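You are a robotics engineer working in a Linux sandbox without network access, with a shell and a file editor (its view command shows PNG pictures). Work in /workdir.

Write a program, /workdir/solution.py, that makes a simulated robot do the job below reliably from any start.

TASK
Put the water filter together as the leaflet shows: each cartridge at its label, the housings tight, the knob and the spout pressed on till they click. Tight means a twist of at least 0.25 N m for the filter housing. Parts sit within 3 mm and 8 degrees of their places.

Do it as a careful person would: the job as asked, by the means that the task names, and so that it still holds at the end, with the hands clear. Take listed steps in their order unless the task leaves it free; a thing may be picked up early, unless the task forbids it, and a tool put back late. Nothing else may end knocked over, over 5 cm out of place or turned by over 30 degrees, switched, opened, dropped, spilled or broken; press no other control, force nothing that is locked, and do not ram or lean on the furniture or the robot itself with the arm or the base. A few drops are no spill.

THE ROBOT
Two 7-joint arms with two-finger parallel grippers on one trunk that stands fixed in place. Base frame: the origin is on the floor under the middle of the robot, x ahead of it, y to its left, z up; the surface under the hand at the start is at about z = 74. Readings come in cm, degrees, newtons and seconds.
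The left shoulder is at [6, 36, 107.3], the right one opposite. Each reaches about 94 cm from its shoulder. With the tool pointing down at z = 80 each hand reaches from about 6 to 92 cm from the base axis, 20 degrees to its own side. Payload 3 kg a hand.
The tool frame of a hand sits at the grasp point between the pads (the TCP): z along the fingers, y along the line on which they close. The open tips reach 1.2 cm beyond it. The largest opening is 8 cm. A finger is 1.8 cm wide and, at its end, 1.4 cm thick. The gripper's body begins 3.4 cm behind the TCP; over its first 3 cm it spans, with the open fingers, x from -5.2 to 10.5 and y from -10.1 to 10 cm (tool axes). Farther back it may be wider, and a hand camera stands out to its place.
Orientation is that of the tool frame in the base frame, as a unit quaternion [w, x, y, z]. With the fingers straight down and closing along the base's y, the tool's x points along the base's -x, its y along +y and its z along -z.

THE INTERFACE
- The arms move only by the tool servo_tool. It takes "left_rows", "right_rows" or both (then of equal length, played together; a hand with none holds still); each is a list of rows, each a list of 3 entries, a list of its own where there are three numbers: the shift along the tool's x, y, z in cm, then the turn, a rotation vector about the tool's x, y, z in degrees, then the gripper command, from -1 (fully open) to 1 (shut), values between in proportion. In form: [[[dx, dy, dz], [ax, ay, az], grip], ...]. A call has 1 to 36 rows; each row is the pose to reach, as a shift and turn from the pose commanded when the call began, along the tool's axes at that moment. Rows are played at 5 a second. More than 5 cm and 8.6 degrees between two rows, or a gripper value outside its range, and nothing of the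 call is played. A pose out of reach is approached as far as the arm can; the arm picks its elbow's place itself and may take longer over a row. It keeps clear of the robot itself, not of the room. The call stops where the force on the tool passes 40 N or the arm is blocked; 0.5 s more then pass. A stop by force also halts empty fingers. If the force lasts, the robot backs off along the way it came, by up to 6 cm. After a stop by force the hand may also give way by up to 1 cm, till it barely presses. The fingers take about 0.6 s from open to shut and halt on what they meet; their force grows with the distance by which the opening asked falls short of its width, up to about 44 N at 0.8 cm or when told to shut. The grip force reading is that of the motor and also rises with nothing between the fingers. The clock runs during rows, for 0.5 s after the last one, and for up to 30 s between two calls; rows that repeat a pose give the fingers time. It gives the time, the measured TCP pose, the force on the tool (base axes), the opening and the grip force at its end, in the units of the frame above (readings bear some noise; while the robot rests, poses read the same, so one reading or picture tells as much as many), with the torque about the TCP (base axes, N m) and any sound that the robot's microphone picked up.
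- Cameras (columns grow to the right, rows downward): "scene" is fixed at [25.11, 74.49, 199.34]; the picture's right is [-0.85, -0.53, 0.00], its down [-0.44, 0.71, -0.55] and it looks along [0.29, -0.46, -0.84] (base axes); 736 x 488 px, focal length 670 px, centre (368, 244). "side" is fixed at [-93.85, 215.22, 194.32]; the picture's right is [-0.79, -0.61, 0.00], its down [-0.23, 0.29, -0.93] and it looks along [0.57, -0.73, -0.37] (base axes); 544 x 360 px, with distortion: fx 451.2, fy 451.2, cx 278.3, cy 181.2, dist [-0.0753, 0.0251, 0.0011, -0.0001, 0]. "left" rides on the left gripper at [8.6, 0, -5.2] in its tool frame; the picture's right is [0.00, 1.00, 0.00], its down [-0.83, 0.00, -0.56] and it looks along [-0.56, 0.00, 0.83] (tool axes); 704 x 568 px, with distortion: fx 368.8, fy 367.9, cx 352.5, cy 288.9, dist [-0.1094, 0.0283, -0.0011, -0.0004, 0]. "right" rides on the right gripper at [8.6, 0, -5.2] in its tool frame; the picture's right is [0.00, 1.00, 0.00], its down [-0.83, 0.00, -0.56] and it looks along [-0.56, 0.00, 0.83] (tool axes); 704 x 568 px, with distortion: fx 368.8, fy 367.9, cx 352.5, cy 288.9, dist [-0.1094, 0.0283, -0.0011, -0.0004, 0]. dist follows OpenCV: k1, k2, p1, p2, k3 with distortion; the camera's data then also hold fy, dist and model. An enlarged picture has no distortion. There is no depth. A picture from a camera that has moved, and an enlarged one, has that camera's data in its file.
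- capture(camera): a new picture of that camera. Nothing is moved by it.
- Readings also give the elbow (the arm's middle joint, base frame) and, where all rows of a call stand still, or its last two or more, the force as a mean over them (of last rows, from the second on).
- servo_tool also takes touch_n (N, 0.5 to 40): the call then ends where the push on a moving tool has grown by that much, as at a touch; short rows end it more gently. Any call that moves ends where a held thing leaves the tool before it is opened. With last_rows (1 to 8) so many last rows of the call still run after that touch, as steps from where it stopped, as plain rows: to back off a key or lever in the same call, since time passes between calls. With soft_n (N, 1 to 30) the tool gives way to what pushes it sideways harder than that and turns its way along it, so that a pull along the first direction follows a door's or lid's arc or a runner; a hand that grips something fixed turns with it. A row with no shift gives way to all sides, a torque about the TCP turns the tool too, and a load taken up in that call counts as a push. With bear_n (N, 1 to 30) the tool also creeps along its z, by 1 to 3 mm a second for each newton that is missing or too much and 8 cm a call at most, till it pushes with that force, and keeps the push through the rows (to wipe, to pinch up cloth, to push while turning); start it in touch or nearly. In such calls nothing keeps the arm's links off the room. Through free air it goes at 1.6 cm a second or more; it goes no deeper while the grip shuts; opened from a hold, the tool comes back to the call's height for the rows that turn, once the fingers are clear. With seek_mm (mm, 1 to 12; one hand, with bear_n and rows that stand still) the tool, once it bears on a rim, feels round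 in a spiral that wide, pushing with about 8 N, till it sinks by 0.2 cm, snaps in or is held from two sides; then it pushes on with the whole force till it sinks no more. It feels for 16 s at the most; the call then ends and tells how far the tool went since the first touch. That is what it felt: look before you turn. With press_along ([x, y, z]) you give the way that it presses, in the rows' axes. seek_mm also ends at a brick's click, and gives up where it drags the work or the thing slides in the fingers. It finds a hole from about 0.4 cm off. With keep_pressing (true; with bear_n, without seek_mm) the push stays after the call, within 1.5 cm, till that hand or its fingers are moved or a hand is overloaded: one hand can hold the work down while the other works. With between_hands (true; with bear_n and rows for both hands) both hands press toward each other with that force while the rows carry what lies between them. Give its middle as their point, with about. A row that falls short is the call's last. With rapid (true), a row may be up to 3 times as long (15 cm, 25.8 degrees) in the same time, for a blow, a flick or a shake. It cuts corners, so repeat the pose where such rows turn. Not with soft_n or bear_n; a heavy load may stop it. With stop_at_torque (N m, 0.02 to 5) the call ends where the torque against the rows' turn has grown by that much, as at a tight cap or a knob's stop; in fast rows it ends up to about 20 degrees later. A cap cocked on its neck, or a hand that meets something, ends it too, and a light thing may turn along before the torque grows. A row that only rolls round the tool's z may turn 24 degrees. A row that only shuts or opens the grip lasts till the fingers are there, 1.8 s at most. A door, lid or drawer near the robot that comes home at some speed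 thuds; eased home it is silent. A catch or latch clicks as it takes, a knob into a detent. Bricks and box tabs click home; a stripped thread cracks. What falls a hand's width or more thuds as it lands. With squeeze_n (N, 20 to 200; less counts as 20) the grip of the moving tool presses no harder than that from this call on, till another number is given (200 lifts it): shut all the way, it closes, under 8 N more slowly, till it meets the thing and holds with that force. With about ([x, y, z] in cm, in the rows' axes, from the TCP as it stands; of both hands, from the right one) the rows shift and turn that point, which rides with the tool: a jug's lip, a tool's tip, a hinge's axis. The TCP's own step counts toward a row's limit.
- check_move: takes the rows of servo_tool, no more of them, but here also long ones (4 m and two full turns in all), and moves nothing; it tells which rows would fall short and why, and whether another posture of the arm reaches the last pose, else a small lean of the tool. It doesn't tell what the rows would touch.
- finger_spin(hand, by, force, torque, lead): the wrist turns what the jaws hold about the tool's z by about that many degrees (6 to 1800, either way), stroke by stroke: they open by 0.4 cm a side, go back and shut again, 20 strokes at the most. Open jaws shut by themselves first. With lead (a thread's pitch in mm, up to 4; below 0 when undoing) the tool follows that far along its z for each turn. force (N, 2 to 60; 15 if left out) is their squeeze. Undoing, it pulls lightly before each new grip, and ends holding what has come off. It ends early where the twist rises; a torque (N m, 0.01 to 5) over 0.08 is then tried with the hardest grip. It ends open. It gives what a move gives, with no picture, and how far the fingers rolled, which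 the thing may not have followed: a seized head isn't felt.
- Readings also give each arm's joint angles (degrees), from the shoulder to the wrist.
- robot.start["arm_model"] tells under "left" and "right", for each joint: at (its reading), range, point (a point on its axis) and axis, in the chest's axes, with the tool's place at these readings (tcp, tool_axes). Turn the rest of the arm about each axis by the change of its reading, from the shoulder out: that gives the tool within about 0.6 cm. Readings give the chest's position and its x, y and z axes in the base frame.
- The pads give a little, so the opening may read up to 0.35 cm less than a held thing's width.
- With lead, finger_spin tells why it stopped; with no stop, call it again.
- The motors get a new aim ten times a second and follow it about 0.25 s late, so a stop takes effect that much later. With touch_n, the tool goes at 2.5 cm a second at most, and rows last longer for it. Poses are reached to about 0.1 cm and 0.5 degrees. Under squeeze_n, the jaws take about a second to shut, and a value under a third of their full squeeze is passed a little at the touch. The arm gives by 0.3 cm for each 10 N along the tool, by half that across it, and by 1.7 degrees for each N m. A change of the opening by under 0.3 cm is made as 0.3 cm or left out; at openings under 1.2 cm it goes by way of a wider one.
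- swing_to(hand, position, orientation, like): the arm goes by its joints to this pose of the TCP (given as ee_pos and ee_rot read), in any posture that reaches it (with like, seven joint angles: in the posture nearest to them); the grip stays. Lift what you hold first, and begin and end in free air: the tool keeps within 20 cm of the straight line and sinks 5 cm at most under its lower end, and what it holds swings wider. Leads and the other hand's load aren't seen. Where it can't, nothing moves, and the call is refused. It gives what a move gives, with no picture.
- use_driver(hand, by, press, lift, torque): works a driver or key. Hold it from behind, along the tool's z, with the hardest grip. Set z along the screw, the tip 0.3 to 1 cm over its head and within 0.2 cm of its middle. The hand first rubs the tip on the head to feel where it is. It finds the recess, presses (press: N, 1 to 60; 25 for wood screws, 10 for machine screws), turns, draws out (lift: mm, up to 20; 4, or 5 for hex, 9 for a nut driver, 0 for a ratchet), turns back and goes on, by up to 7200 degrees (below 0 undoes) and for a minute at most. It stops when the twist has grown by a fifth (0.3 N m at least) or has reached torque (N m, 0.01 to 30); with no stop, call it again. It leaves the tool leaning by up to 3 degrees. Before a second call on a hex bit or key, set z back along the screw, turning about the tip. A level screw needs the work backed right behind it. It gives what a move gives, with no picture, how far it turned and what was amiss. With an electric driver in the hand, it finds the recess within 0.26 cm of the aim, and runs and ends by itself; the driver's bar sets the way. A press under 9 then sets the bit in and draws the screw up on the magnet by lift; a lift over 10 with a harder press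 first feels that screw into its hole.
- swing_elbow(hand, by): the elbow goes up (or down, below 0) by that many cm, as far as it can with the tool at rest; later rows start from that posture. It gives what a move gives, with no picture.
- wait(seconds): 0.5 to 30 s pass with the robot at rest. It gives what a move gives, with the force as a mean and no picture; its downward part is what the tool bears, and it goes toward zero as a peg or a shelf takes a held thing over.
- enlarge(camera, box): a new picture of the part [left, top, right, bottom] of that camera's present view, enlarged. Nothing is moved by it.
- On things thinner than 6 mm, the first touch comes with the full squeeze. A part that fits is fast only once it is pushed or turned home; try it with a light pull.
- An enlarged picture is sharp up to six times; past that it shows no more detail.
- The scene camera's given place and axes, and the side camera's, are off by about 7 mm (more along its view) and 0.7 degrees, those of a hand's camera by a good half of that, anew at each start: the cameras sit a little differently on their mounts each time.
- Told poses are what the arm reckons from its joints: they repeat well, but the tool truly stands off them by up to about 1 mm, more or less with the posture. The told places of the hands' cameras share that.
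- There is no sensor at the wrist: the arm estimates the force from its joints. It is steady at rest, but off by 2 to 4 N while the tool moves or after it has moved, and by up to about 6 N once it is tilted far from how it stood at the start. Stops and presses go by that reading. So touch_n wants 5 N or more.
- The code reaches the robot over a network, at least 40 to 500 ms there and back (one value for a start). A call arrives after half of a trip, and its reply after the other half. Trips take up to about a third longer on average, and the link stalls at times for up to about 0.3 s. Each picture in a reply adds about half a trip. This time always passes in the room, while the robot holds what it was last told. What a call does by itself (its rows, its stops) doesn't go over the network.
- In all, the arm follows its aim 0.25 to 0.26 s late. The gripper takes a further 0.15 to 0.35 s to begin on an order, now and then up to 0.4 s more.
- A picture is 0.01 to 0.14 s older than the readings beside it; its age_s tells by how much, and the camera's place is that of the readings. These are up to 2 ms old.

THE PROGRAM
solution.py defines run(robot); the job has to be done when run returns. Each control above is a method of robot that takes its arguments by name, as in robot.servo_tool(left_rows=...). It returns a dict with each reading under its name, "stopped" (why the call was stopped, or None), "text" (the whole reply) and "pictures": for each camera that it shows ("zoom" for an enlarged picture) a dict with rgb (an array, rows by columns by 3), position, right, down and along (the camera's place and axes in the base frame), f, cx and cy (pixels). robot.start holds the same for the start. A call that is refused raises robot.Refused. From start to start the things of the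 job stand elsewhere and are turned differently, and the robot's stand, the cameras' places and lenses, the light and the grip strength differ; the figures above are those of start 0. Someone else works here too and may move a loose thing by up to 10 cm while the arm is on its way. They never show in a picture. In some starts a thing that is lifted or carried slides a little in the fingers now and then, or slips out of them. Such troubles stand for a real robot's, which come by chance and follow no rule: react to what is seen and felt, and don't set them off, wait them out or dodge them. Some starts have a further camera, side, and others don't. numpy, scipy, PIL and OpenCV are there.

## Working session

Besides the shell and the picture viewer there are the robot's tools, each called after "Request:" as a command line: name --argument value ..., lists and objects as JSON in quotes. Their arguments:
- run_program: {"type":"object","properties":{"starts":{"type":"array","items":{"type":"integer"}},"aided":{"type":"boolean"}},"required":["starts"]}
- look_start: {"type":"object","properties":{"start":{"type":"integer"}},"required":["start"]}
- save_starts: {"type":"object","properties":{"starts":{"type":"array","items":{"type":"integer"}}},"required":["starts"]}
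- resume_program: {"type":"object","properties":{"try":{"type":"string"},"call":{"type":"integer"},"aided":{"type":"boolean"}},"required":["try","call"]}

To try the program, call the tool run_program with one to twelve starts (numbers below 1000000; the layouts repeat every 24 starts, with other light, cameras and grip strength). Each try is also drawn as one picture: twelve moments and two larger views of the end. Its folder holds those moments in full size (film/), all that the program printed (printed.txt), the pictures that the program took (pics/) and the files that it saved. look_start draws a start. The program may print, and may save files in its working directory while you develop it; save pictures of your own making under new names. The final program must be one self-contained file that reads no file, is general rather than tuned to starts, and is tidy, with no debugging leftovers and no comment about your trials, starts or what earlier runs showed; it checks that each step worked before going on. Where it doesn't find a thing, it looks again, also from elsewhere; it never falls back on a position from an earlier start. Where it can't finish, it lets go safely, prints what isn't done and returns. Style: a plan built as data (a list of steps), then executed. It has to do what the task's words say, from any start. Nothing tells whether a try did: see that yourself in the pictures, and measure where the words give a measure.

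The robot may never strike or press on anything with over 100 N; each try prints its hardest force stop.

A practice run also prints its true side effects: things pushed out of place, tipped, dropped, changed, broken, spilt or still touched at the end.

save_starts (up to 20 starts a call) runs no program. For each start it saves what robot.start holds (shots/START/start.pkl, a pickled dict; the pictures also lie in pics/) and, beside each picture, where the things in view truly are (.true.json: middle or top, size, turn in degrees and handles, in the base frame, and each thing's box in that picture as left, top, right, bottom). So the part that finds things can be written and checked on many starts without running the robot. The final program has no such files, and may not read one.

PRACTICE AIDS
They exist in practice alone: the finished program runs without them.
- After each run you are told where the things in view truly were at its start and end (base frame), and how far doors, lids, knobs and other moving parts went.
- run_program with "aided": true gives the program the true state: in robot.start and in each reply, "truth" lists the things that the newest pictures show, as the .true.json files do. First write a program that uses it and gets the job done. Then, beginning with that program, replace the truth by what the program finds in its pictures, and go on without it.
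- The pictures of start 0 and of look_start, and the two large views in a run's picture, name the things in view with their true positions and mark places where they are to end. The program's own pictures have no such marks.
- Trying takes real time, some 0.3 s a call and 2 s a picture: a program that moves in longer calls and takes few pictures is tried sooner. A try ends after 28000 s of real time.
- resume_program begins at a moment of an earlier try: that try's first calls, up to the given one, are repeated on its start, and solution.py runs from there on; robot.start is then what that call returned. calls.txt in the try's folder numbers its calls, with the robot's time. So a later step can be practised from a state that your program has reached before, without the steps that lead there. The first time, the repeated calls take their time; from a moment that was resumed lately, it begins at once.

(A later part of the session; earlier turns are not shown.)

Request:
run_program --starts '[72,73,74,75,76,77,78,79,80,81,82,83]' --aided true

```text
start 72: the program ran to its end; ended at 2207 s after 1082 calls; force stops 0; side effects: none; picture: runs/031_start72/film.png
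truly, at the start (base frame, cm): filter base middle [68.6, 4.6, 77.1], turned -84.0 degrees; housing seal middle [63.3, 45.0, 76.3], turned -95.0 degrees; sediment cartridge middle [75.8, 37.2, 79.9], turned -57.0 degrees; housing seal middle [62.5, 36.5, 76.3], turned -95.0 degrees; carbon cartridge middle [74.8, 26.6, 79.9], turned -159.0 degrees; housing seal middle [61.8, 28.1, 76.3], turned -95.0 degrees; mineral cartridge middle [75.9, 45.8, 79.9], turned -137.0 degrees; spout collar middle [80.6, -36.5, 74.7], turned -17.0 degrees; filter housing middle [72.4, -19.3, 80.8], turned -89.0 degrees; filter housing middle [73.3, -30.5, 78.1], turned 82.0 degrees; filter housing middle [71.5, -52.4, 76.9], turned 101.0 degrees; flow knob middle [59.6, -27.7, 76.3], turned 2.0 degrees; swivel spout middle [61.5, -35.9, 83.2], turned -89.0 degrees; cartridge board middle [67.5, 36.1, 75.2], turned -95.0 degrees; housing board middle [67.1, -28.2, 76.3], turned -89.0 degrees
truly, at the end (base frame, cm): filter base middle [68.3, 4.8, 77.1], turned -87.0 degrees; housing seal middle [67.8, 16.7, 77.7], turned -52.0 degrees; sediment cartridge middle [67.7, 16.7, 82.2], turned -99.0 degrees; housing seal middle [68.2, 8.3, 77.7], turned -61.0 degrees; carbon cartridge middle [68.1, 8.2, 82.2], turned -155.0 degrees; housing seal middle [68.6, -0.1, 77.7], turned -92.0 degrees; mineral cartridge middle [68.6, -0.2, 82.2], turned -133.0 degrees; spout collar middle [66.2, -7.8, 78.2], turned -112.0 degrees; filter housing middle [68.2, 8.3, 83.5], turned 65.0 degrees; filter housing middle [67.8, 16.8, 83.5], turned -158.0 degrees; filter housing middle [68.6, -0.2, 83.5], turned 114.0 degrees; flow knob middle [72.5, -7.5, 78.6], turned 148.0 degrees; swivel spout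 middle [62.6, -8.0, 85.6], turned -87.0 degrees
housing tight on neck 3: the fingers met something on their way to the housing
housing tight on neck 3: the fingers met something on their way to the housing
housing tight on neck 3: the fingers met something on their way to the housing
housing tight on neck 3: the fingers met something on their way to the housing
knob clicked on its stem: the knob is not where it was
knob clicked on its stem: the knob is not where it was
knob clicked on its stem: the knob is not where it was

start 73: the program ran to its end; ended at 634 s after 434 calls; force stops 2, the hardest at 40 N; side effects: none; picture: runs/031_start73/film.png
truly, at the start (base frame, cm): filter base middle [74.2, -1.0, 77.1], turned -86.0 degrees; housing seal middle [74.1, 39.1, 76.3], turned -97.0 degrees; sediment cartridge middle [86.4, 27.8, 79.9], turned 14.0 degrees; housing seal middle [73.1, 30.6, 76.3], turned -97.0 degrees; carbon cartridge middle [86.2, 18.5, 79.9], turned -153.0 degrees; housing seal middle [72.1, 22.2, 76.3], turned -97.0 degrees; mineral cartridge middle [80.8, 32.8, 79.9], turned 2.0 degrees; spout collar middle [65.3, -29.2, 75.5], turned 66.0 degrees; filter housing middle [75.0, -25.1, 78.0], turned 179.0 degrees; filter housing middle [92.2, -35.7, 76.9], turned -31.0 degrees; filter housing middle [77.7, -47.6, 77.7], turned -158.0 degrees; flow knob middle [68.4, -24.1, 76.3], turned 27.0 degrees; swivel spout middle [68.5, -40.1, 83.2], turned -99.0 degrees; cartridge board middle [78.1, 30.0, 75.2], turned -97.0 degrees; housing board middle [75.5, -33.6, 76.3], turned -99.0 degrees
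truly, at the end (base frame, cm): filter base middle [74.2, -1.0, 77.1], turned -86.0 degrees; housing seal middle [74.1, 39.1, 76.3], turned -97.0 degrees; sediment cartridge middle [86.4, 27.8, 79.9], turned 14.0 degrees; housing seal middle [61.0, 26.4, 74.2], turned -101.0 degrees; carbon cartridge middle [86.2, 18.5, 79.9], turned -153.0 degrees; housing seal middle [74.5, -6.0, 77.7], turned -84.0 degrees; mineral cartridge middle [80.8, 32.8, 79.9], turned 2.0 degrees; spout collar middle [65.3, -29.2, 75.5], turned 66.0 degrees; filter housing middle [75.0, -25.1, 78.0], turned 179.0 degrees; filter housing middle [92.2, -35.7, 76.9], turned -31.0 degrees; filter housing middle [77.7, -47.6, 77.7], turned -158.0 degrees; flow knob middle [68.4, -24.1, 76.3], turned 27.0 degrees; swivel spout middle [68.5, -40.1, 83.2], turned -99.0 degrees
seal round neck 3: the base is not where it was
seal round neck 3: the base is not where it was
seal round neck 3: the base is not where it was
seal round neck 3: the base is not where it was
seal round neck 3: the base is not where it was
seal round neck 3: the base is not where it was
seal round neck 3: the base is not where it was
seal round neck 2: the seal slipped out of the fingers
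Not done: seal round neck 2; seal round neck 1; cartridge at label 1; cartridge at label 2; cartridge at label 3; housing tight on neck 1; housing tight on neck 2; housing tight on neck 3; knob clicked on its stem; collar over the socket; spout clicked into the socket

start 74: the program ran to its end; ended at 1612 s after 764 calls; force stops 0; side effects: none; picture: runs/031_start74/film.png
truly, at the start (base frame, cm): filter base middle [67.9, -11.0, 77.1], turned -81.0 degrees; housing seal middle [62.4, 28.5, 76.3], turned -90.0 degrees; sediment cartridge middle [80.9, 25.1, 78.7], turned 147.0 degrees; housing seal middle [62.4, 20.0, 76.3], turned -90.0 degrees; carbon cartridge middle [83.5, 18.8, 75.9], turned 90.0 degrees; housing seal middle [62.4, 11.5, 76.3], turned -90.0 degrees; mineral cartridge middle [67.8, 35.7, 78.7], turned -54.0 degrees; spout collar middle [74.4, -55.7, 75.9], turned -26.0 degrees; filter housing middle [73.7, -35.5, 80.8], turned -91.0 degrees; filter housing middle [73.6, -44.3, 80.8], turned -91.0 degrees; filter housing middle [83.0, -49.5, 77.5], turned 0.0 degrees; flow knob middle [55.1, -33.4, 75.1], turned 23.0 degrees; swivel spout middle [62.1, -51.6, 83.2], turned -91.0 degrees; housing board middle [68.1, -44.2, 76.3], turned -91.0 degrees; cartridge board middle [67.4, 20.0, 75.2], turned -90.0 degrees; water filter leaflet middle [92.3, -10.5, 87.3], turned -90.0 degrees
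truly, at the end (base frame, cm): filter base middle [67.9, -11.2, 77.1], turned -83.0 degrees; housing seal middle [66.5, 0.8, 77.7], turned -80.0 degrees; sediment cartridge middle [66.5, 0.7, 82.2], turned 154.0 degrees; housing seal middle [67.4, -7.7, 77.7], turned -82.0 degrees; carbon cartridge middle [67.5, -7.7, 82.2], turned 86.0 degrees; housing seal middle [68.5, -16.1, 77.7], turned -62.0 degrees; mineral cartridge middle [68.6, -16.1, 82.2], turned -144.0 degrees; spout collar middle [66.6, -23.9, 78.2], turned -117.0 degrees; filter housing middle [66.5, 0.7, 83.5], turned 67.0 degrees; filter housing middle [67.5, -7.7, 83.5], turned 86.0 degrees; filter housing middle [68.5, -16.1, 83.5], turned 95.0 degrees; flow knob middle [73.0, -23.2, 78.6], turned 16.0 degrees; swivel spout middle [63.2, -24.5, 85.6], turned -81.0 degrees
seal round neck 1: the right hand was stopped on its way: stopped in row 5 (right hand): the held thing left the tool; the commanded pose is now the measured one

start 75: the program ran to its end; ended at 1515 s after 738 calls; force stops 1, the hardest at 40 N; side effects: none; picture: runs/031_start75/film.png
truly, at the start (base frame, cm): filter base middle [65.7, -0.1, 77.1], turned -90.0 degrees; housing seal middle [61.0, 40.2, 76.3], turned -96.0 degrees; sediment cartridge middle [80.2, 33.3, 78.7], turned 113.0 degrees; housing seal middle [60.1, 31.8, 76.3], turned -96.0 degrees; carbon cartridge middle [66.9, 26.0, 79.9], turned -1.0 degrees; housing seal middle [59.1, 23.3, 76.3], turned -96.0 degrees; mineral cartridge middle [69.5, 40.1, 79.9], turned 70.0 degrees; spout collar middle [54.2, -6.5, 74.7], turned 49.0 degrees; filter housing middle [73.9, -23.8, 77.9], turned -168.0 degrees; filter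 housing middle [82.0, -38.8, 77.4], turned -61.0 degrees; filter housing middle [74.0, -50.8, 76.9], turned 14.0 degrees; flow knob middle [63.1, -22.9, 76.3], turned -117.0 degrees; swivel spout middle [61.6, -40.5, 83.2], turned -90.0 degrees; housing board middle [67.4, -33.0, 76.3], turned -90.0 degrees; cartridge board middle [65.0, 31.2, 75.2], turned -96.0 degrees
truly, at the end (base frame, cm): filter base middle [65.7, -0.1, 77.1], turned -92.0 degrees; housing seal middle [66.1, 11.9, 77.7], turned -31.0 degrees; sediment cartridge middle [66.1, 11.8, 82.2], turned 110.0 degrees; housing seal middle [65.9, 3.4, 77.7], turned -98.0 degrees; carbon cartridge middle [65.8, 3.3, 82.2], turned -25.0 degrees; housing seal middle [65.5, -5.1, 77.7], turned -115.0 degrees; mineral cartridge middle [65.5, -5.1, 82.2], turned 69.0 degrees; spout collar middle [62.4, -12.5, 78.2], turned 55.0 degrees; filter housing middle [66.1, 11.9, 83.5], turned 84.0 degrees; filter housing middle [65.8, 3.4, 83.5], turned -93.0 degrees; filter housing middle [65.5, -5.1, 83.5], turned -96.0 degrees; flow knob middle [68.8, -12.8, 78.6], turned -91.0 degrees; swivel spout middle [58.9, -12.4, 85.6], turned -92.0 degrees; cartridge board middle [65.0, 31.2, 75.2], turned -96.0 degrees

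start 76: the program ran to its end; ended at 2200 s after 1154 calls; force stops 1, the hardest at 40 N; side effects: none; picture: runs/031_start76/film.png
truly, at the start (base frame, cm): filter base middle [66.6, -1.2, 77.1], turned -85.0 degrees; housing seal middle [62.4, 38.5, 76.3], turned -90.0 degrees; sediment cartridge middle [70.6, 25.5, 79.9], turned 80.0 degrees; housing seal middle [62.4, 30.0, 76.3], turned -90.0 degrees; carbon cartridge middle [82.6, 21.8, 75.9], turned 88.0 degrees; housing seal middle [62.4, 21.5, 76.3], turned -90.0 degrees; mineral cartridge middle [81.6, 30.1, 78.7], turned -140.0 degrees; spout collar middle [52.5, -39.3, 74.7], turned 9.0 degrees; filter housing middle [69.1, -23.9, 78.1], turned 16.0 degrees; filter housing middle [73.6, -32.2, 80.8], turned -88.0 degrees; filter housing middle [75.3, -40.1, 78.0], turned -4.0 degrees; flow knob middle [55.4, -24.2, 75.1], turned -2.0 degrees; swivel spout middle [62.5, -40.0, 83.2], turned -88.0 degrees; cartridge board middle [67.4, 30.0, 75.2], turned -90.0 degrees; housing board middle [68.1, -32.4, 76.3], turned -88.0 degrees; water filter leaflet middle [90.8, -2.2, 87.3], turned -92.0 degrees
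truly, at the end (base frame, cm): filter base middle [66.5, -1.2, 77.1], turned -89.0 degrees; housing seal middle [66.1, 10.7, 77.7], turned -84.0 degrees; sediment cartridge middle [66.2, 10.7, 82.2], turned 81.0 degrees; housing seal middle [66.4, 2.2, 77.7], turned -60.0 degrees; carbon cartridge middle [66.3, 2.2, 82.2], turned -145.0 degrees; housing seal middle [66.6, -6.2, 77.7], turned -88.0 degrees; mineral cartridge middle [66.6, -6.3, 82.2], turned -138.0 degrees; spout collar middle [63.9, -13.8, 78.2], turned 43.0 degrees; filter housing middle [66.4, 2.3, 83.5], turned 158.0 degrees; filter housing middle [66.2, 10.8, 83.5], turned 84.0 degrees; filter housing middle [66.6, -6.2, 83.5], turned -107.0 degrees; flow knob middle [70.4, -13.6, 78.6], turned -25.0 degrees; swivel spout middle [60.5, -13.9, 85.6], turned -88.0 degrees
seal round neck 2: the seal is not where it was
housing tight on neck 2: the housing slipped out of the fingers
collar over the socket: the right hand has no free way to [ 52. -39.  82.]
collar over the socket: the right hand was stopped on its way: stopped in row 16 (right hand): the held thing left the tool; the commanded pose is now the measured one
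spout clicked into the socket: the right hand has no free way to [ 64. -14.  95.]
spout clicked into the socket: the right hand has no free way to [ 64. -13.  94.]

start 77: the program ran to its end; ended at 1569 s after 763 calls; force stops 0; side effects: none; picture: runs/031_start77/film.png
truly, at the start (base frame, cm): filter base middle [64.7, -11.1, 77.1], turned -88.0 degrees; housing seal middle [61.6, 31.0, 76.3], turned -85.0 degrees; sediment cartridge middle [82.1, 20.1, 78.7], turned -163.0 degrees; housing seal middle [62.3, 22.5, 76.3], turned -85.0 degrees; carbon cartridge middle [75.6, 13.2, 79.9], turned 69.0 degrees; housing seal middle [63.0, 14.0, 76.3], turned -85.0 degrees; mineral cartridge middle [70.3, 41.9, 75.9], turned -176.0 degrees; spout collar middle [54.5, -35.9, 74.7], turned 39.0 degrees; filter housing middle [72.9, -34.2, 80.8], turned -90.0 degrees; filter housing middle [82.2, -38.9, 76.8], turned 15.0 degrees; filter housing middle [80.6, -48.1, 77.5], turned 66.0 degrees; flow knob middle [63.5, -28.5, 75.4], turned 2.0 degrees; swivel spout middle [61.6, -50.5, 83.2], turned -90.0 degrees; cartridge board middle [67.3, 22.9, 75.2], turned -85.0 degrees; housing board middle [67.4, -43.0, 76.3], turned -90.0 degrees; water filter leaflet middle [90.4, -11.5, 87.3], turned -90.0 degrees
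truly, at the end (base frame, cm): filter base middle [64.5, -11.3, 77.1], turned -90.0 degrees; housing seal middle [64.5, 0.7, 77.7], turned -48.0 degrees; sediment cartridge middle [64.5, 0.7, 82.2], turned -156.0 degrees; housing seal middle [64.5, -7.7, 77.7], turned -86.0 degrees; carbon cartridge middle [64.5, -7.7, 82.2], turned 84.0 degrees; housing seal middle [64.5, -16.2, 77.7], turned -82.0 degrees; mineral cartridge middle [64.5, -16.2, 82.2], turned -71.0 degrees; spout collar middle [61.7, -23.8, 78.2], turned -36.0 degrees; filter housing middle [64.6, 0.7, 83.5], turned 81.0 degrees; filter housing middle [64.5, -16.3, 83.5], turned -81.0 degrees; filter housing middle [64.5, -7.8, 83.5], turned -48.0 degrees; flow knob middle [68.1, -23.8, 78.6], turned 178.0 degrees; swivel spout middle [58.2, -23.7, 85.6], turned -91.0 degrees

start 78: the program ran to its end; ended at 1468 s after 787 calls; force stops 1, the hardest at 40 N; side effects: none; picture: runs/031_start78/film.png
truly, at the start (base frame, cm): filter base middle [68.0, 0.0, 77.1], turned -94.0 degrees; housing seal middle [62.7, 41.3, 76.3], turned -97.0 degrees; sediment cartridge middle [70.0, 34.1, 79.9], turned -176.0 degrees; housing seal middle [61.6, 32.8, 76.3], turned -97.0 degrees; carbon cartridge middle [73.9, 22.2, 79.9], turned -130.0 degrees; housing seal middle [60.6, 24.4, 76.3], turned -97.0 degrees; mineral cartridge middle [77.3, 48.7, 75.9], turned 173.0 degrees; spout collar middle [56.3, -17.8, 74.7], turned -22.0 degrees; filter housing middle [73.4, -24.9, 80.8], turned -88.0 degrees; filter housing middle [73.7, -33.7, 80.8], turned -88.0 degrees; filter housing middle [68.9, -49.1, 76.9], turned 178.0 degrees; flow knob middle [54.5, -24.3, 75.1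], turned -83.0 degrees; swivel spout middle [62.6, -41.6, 83.2], turned -88.0 degrees; housing board middle [68.2, -33.9, 76.3], turned -88.0 degrees; cartridge board middle [66.6, 32.2, 75.2], turned -97.0 degrees; water filter leaflet middle [90.8, -1.8, 87.3], turned -91.0 degrees
truly, at the end (base frame, cm): filter base middle [67.7, 0.0, 77.1], turned -97.0 degrees; housing seal middle [68.2, 3.4, 77.7], turned -58.0 degrees; sediment cartridge middle [69.1, 11.9, 82.2], turned -175.0 degrees; housing seal middle [69.1, 11.8, 77.7], turned -120.0 degrees; carbon cartridge middle [68.1, 3.5, 82.2], turned -151.0 degrees; housing seal middle [67.2, -4.9, 77.7], turned -119.0 degrees; mineral cartridge middle [67.2, -4.9, 82.2], turned 13.0 degrees; spout collar middle [63.6, -12.0, 78.2], turned -20.0 degrees; filter housing middle [68.1, 3.5, 83.5], turned 60.0 degrees; filter housing middle [69.1, 12.0, 83.5], turned 79.0 degrees; filter housing middle [67.2, -4.9, 83.5], turned 90.0 degrees; flow knob middle [69.9, -12.8, 78.6], turned -112.0 degrees; swivel spout middle [60.1, -11.6, 85.6], turned -98.0 degrees
seal round neck 2: the seal does not sit at its place
housing tight on neck 1: the housing is not where it was

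start 79: the program ran to its end; ended at 1441 s after 746 calls; force stops 0; side effects: none; picture: runs/031_start79/film.png
truly, at the start (base frame, cm): filter base middle [68.6, -0.6, 77.1], turned -85.0 degrees; housing seal middle [61.6, 38.0, 76.3], turned -90.0 degrees; sediment cartridge middle [82.8, 34.1, 78.7], turned 51.0 degrees; housing seal middle [61.7, 29.5, 76.3], turned -90.0 degrees; carbon cartridge middle [81.3, 23.5, 78.7], turned 3.0 degrees; housing seal middle [61.7, 21.0, 76.3], turned -90.0 degrees; mineral cartridge middle [74.3, 49.8, 75.9], turned 179.0 degrees; spout collar middle [55.1, -24.6, 74.7], turned 140.0 degrees; filter housing middle [74.8, -23.9, 78.0], turned 125.0 degrees; filter housing middle [71.7, -34.5, 78.1], turned -128.0 degrees; filter housing middle [80.3, -41.8, 77.6], turned 76.0 degrees; flow knob middle [60.8, -23.5, 76.3], turned -172.0 degrees; swivel spout middle [61.6, -40.5, 83.2], turned -90.0 degrees; housing board middle [67.4, -33.0, 76.3], turned -90.0 degrees; cartridge board middle [66.7, 29.6, 75.2], turned -90.0 degrees
truly, at the end (base frame, cm): filter base middle [67.9, -1.0, 77.1], turned -90.0 degrees; housing seal middle [67.8, 11.0, 77.7], turned -47.0 degrees; sediment cartridge middle [67.8, 11.0, 82.2], turned 28.0 degrees; housing seal middle [67.9, 2.6, 77.7], turned -61.0 degrees; carbon cartridge middle [67.8, 2.6, 82.2], turned 33.0 degrees; housing seal middle [68.0, -5.9, 77.7], turned -91.0 degrees; mineral cartridge middle [67.9, -5.9, 82.2], turned -130.0 degrees; spout collar middle [65.2, -13.5, 78.2], turned 162.0 degrees; filter housing middle [67.8, 11.0, 83.5], turned 134.0 degrees; filter housing middle [67.9, -6.0, 83.5], turned 93.0 degrees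; filter housing middle [67.9, 2.5, 83.5], turned 68.0 degrees; flow knob middle [71.6, -13.4, 78.6], turned 152.0 degrees; swivel spout middle [61.7, -13.5, 85.6], turned -89.0 degrees

start 80: the program ran to its end; ended at 1672 s after 950 calls; force stops 0; side effects: none; picture: runs/031_start80/film.png
truly, at the start (base frame, cm): filter base middle [65.1, 4.7, 77.1], turned -95.0 degrees; housing seal middle [62.4, 43.5, 76.3], turned -90.0 degrees; sediment cartridge middle [74.9, 38.4, 79.9], turned 106.0 degrees; housing seal middle [62.4, 35.0, 76.3], turned -90.0 degrees; carbon cartridge middle [73.7, 28.1, 79.9], turned 125.0 degrees; housing seal middle [62.4, 26.5, 76.3], turned -90.0 degrees; mineral cartridge middle [81.3, 40.1, 78.7], turned -64.0 degrees; spout collar middle [52.6, -9.9, 74.7], turned 1.0 degrees; filter housing middle [75.5, -19.3, 78.0], turned 148.0 degrees; filter housing middle [72.9, -28.0, 80.8], turned -90.0 degrees; filter housing middle [81.5, -40.8, 76.9], turned 69.0 degrees; flow knob middle [64.7, -22.2, 76.3], turned -155.0 degrees; swivel spout middle [61.6, -35.5, 83.2], turned -90.0 degrees; housing board middle [67.4, -28.0, 76.3], turned -90.0 degrees; cartridge board middle [67.4, 35.0, 75.2], turned -90.0 degrees; water filter leaflet middle [91.6, 4.8, 87.3], turned -90.0 degrees
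truly, at the end (base frame, cm): filter base middle [64.8, 4.8, 77.1], turned -99.0 degrees; housing seal middle [66.7, 16.5, 77.7], turned -41.0 degrees; sediment cartridge middle [66.6, 16.6, 82.2], turned 67.0 degrees; housing seal middle [63.9, -0.1, 77.7], turned -121.0 degrees; carbon cartridge middle [65.3, 8.2, 82.2], turned 116.0 degrees; housing seal middle [65.3, 8.2, 77.7], turned -99.0 degrees; mineral cartridge middle [64.0, -0.2, 82.2], turned -72.0 degrees; spout collar middle [60.0, -7.1, 78.2], turned -1.0 degrees; filter housing middle [64.0, -0.2, 83.5], turned -117.0 degrees; filter housing middle [65.3, 8.2, 83.5], turned -8.0 degrees; filter housing middle [66.7, 16.6, 83.5], turned 119.0 degrees; flow knob middle [66.3, -8.2, 78.6], turned 166.0 degrees; swivel spout middle [56.4, -26.3, 75.5], turned -29.0 degrees
seal round neck 1: the seal does not sit at its place
housing tight on neck 1: the housing is not where it was
spout clicked into the socket: the spout does not go in
spout clicked into the socket: the left hand has no free way to [60. -6. 93.]
spout clicked into the socket: the left hand can't be drawn back
spout clicked into the socket: the left hand can't be drawn back
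spout clicked into the socket: the left hand can't be drawn back
spout clicked into the socket: the left hand can't be drawn back
spout clicked into the socket: the left hand can't be drawn back
spout clicked into the socket: the left hand can't be drawn back
Not done: spout clicked into the socket

start 81: the program ran to its end; ended at 1617 s after 729 calls; force stops 0; side effects: none; picture: runs/031_start81/film.png
truly, at the start (base frame, cm): filter base middle [72.2, -6.0, 77.1], turned -89.0 degrees; housing seal middle [66.9, 33.9, 76.3], turned -94.0 degrees; sediment cartridge middle [78.9, 23.6, 79.9], turned 133.0 degrees; housing seal middle [66.4, 25.5, 76.3], turned -94.0 degrees; carbon cartridge middle [86.4, 22.3, 78.7], turned -64.0 degrees; housing seal middle [65.8, 17.0, 76.3], turned -94.0 degrees; mineral cartridge middle [79.2, 31.8, 79.9], turned 144.0 degrees; spout collar middle [61.8, -25.9, 75.4], turned -82.0 degrees; filter housing middle [75.9, -27.8, 78.1], turned 19.0 degrees; filter housing middle [87.3, -37.0, 76.9], turned -110.0 degrees; filter housing middle [82.5, -47.3, 78.0], turned 3.0 degrees; flow knob middle [68.8, -29.3, 76.3], turned 75.0 degrees; swivel spout middle [66.6, -45.5, 83.2], turned -90.0 degrees; cartridge board middle [71.3, 25.1, 75.2], turned -94.0 degrees; housing board middle [72.4, -38.0, 76.3], turned -90.0 degrees; water filter leaflet middle [95.9, -3.6, 87.3], turned -91.0 degrees
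truly, at the end (base frame, cm): filter base middle [71.8, -6.0, 77.1], turned -90.0 degrees; housing seal middle [71.8, 6.0, 77.7], turned -132.0 degrees; sediment cartridge middle [71.8, 6.0, 82.2], turned 89.0 degrees; housing seal middle [71.9, -2.4, 77.7], turned -96.0 degrees; carbon cartridge middle [71.8, -2.5, 82.2], turned -18.0 degrees; housing seal middle [71.9, -11.0, 77.7], turned -78.0 degrees; mineral cartridge middle [71.8, -10.9, 82.2], turned 99.0 degrees; spout collar middle [69.0, -18.5, 78.2], turned -125.0 degrees; filter housing middle [71.8, 6.0, 83.5], turned 3.0 degrees; filter housing middle [71.8, -11.0, 83.5], turned 102.0 degrees; filter housing middle [71.8, -2.5, 83.5], turned 133.0 degrees; flow knob middle [75.4, -18.5, 78.6], turned 80.0 degrees; swivel spout middle [65.5, -18.5, 85.6], turned -90.0 degrees
spout clicked into the socket: the spout is not where it was

start 82: the program ran to its end; ended at 1326 s after 651 calls; force stops 0; side effects: none; picture: runs/031_start82/film.png
truly, at the start (base frame, cm): filter base middle [63.4, -11.7, 77.1], turned -90.0 degrees; housing seal middle [61.5, 30.2, 76.3], turned -94.0 degrees; sediment cartridge middle [78.7, 25.3, 78.7], turned 53.0 degrees; housing seal middle [60.9, 21.7, 76.3], turned -94.0 degrees; carbon cartridge middle [77.6, 14.3, 78.7], turned 145.0 degrees; housing seal middle [60.3, 13.2, 76.3], turned -94.0 degrees; mineral cartridge middle [82.4, 34.3, 75.9], turned 108.0 degrees; spout collar middle [71.7, -60.7, 74.7], turned 57.0 degrees; filter housing middle [72.3, -33.6, 80.8], turned -90.0 degrees; filter housing middle [72.3, -42.4, 80.8], turned -90.0 degrees; filter housing middle [80.7, -45.7, 77.5], turned -41.0 degrees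; flow knob middle [53.5, -31.5, 75.1], turned 105.0 degrees; swivel spout middle [61.0, -50.0, 83.2], turned -90.0 degrees; cartridge board middle [65.9, 21.3, 75.2], turned -94.0 degrees; housing board middle [66.8, -42.4, 76.3], turned -90.0 degrees; water filter leaflet middle [91.8, -11.2, 87.3], turned -90.0 degrees
truly, at the end (base frame, cm): filter base middle [63.3, -11.7, 77.1], turned -92.0 degrees; housing seal middle [63.6, 0.2, 77.7], turned -97.0 degrees; sediment cartridge middle [63.6, 0.2, 82.2], turned 21.0 degrees; housing seal middle [63.5, -8.2, 77.7], turned -93.0 degrees; carbon cartridge middle [63.4, -8.3, 82.2], turned 159.0 degrees; housing seal middle [63.2, -16.6, 77.7], turned -95.0 degrees; mineral cartridge middle [63.2, -16.7, 82.2], turned 175.0 degrees; spout collar middle [60.2, -24.1, 78.2], turned -33.0 degrees; filter housing middle [63.7, 0.2, 83.5], turned 102.0 degrees; filter housing middle [63.4, -8.3, 83.5], turned 79.0 degrees; filter housing middle [63.2, -16.7, 83.5], turned 110.0 degrees; flow knob middle [66.6, -24.3, 78.6], turned 82.0 degrees; swivel spout middle [56.7, -24.2, 85.6], turned -90.0 degrees

start 83: the program ran to its end; ended at 2936 s after 1308 calls; force stops 1, the hardest at 40 N; side effects: none; picture: runs/031_start83/film.png
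truly, at the start (base frame, cm): filter base middle [69.2, -0.8, 77.1], turned -85.0 degrees; housing seal middle [61.5, 40.3, 76.3], turned -89.0 degrees; sediment cartridge middle [83.7, 29.3, 75.9], turned 87.0 degrees; housing seal middle [61.7, 31.8, 76.3], turned -89.0 degrees; carbon cartridge middle [75.0, 22.5, 79.9], turned 47.0 degrees; housing seal middle [61.9, 23.3, 76.3], turned -89.0 degrees; mineral cartridge middle [69.1, 43.3, 79.9], turned -5.0 degrees; spout collar middle [53.6, -17.4, 74.7], turned 150.0 degrees; filter housing middle [73.3, -26.0, 78.1], turned -82.0 degrees; filter housing middle [90.6, -32.6, 76.9], turned -153.0 degrees; filter housing middle [72.1, -49.5, 77.5], turned -91.0 degrees; flow knob middle [57.6, -34.0, 76.3], turned 20.0 degrees; swivel spout middle [61.6, -40.5, 83.2], turned -90.0 degrees; cartridge board middle [66.7, 31.9, 75.2], turned -89.0 degrees; housing board middle [67.4, -33.0, 76.3], turned -90.0 degrees
truly, at the end (base frame, cm): filter base middle [68.9, -0.9, 77.1], turned -86.0 degrees; housing seal middle [68.0, 11.1, 77.7], turned -41.0 degrees; sediment cartridge middle [68.0, 11.0, 82.2], turned 157.0 degrees; housing seal middle [68.6, 2.7, 77.7], turned -82.0 degrees; carbon cartridge middle [68.6, 2.6, 82.2], turned 51.0 degrees; housing seal middle [69.2, -5.7, 77.7], turned -86.0 degrees; mineral cartridge middle [69.3, -5.9, 82.2], turned 0.0 degrees; spout collar middle [66.9, -13.6, 78.2], turned 161.0 degrees; filter housing middle [68.1, 11.1, 83.5], turned 96.0 degrees; filter housing middle [69.2, -5.9, 83.5], turned 26.0 degrees; filter housing middle [68.6, 2.6, 83.5], turned -110.0 degrees; flow knob middle [73.3, -13.1, 78.6], turned 128.0 degrees; swivel spout middle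 [66.4, -17.5, 85.5], turned -7.0 degrees
seal round neck 2: the seal slipped out of the fingers
housing tight on neck 2: the housing is not where it was
spout clicked into the socket: the spout slipped out of the fingers
spout clicked into the socket: the spout is not where it was
spout clicked into the socket: the spout is not where it was
spout clicked into the socket: the spout is not where it was
spout clicked into the socket: the spout is not where it was
spout clicked into the socket: the spout is not where it was
spout clicked into the socket: the spout is not where it was
spout clicked into the socket: the spout is not where it was
Not done: spout clicked into the socket
```

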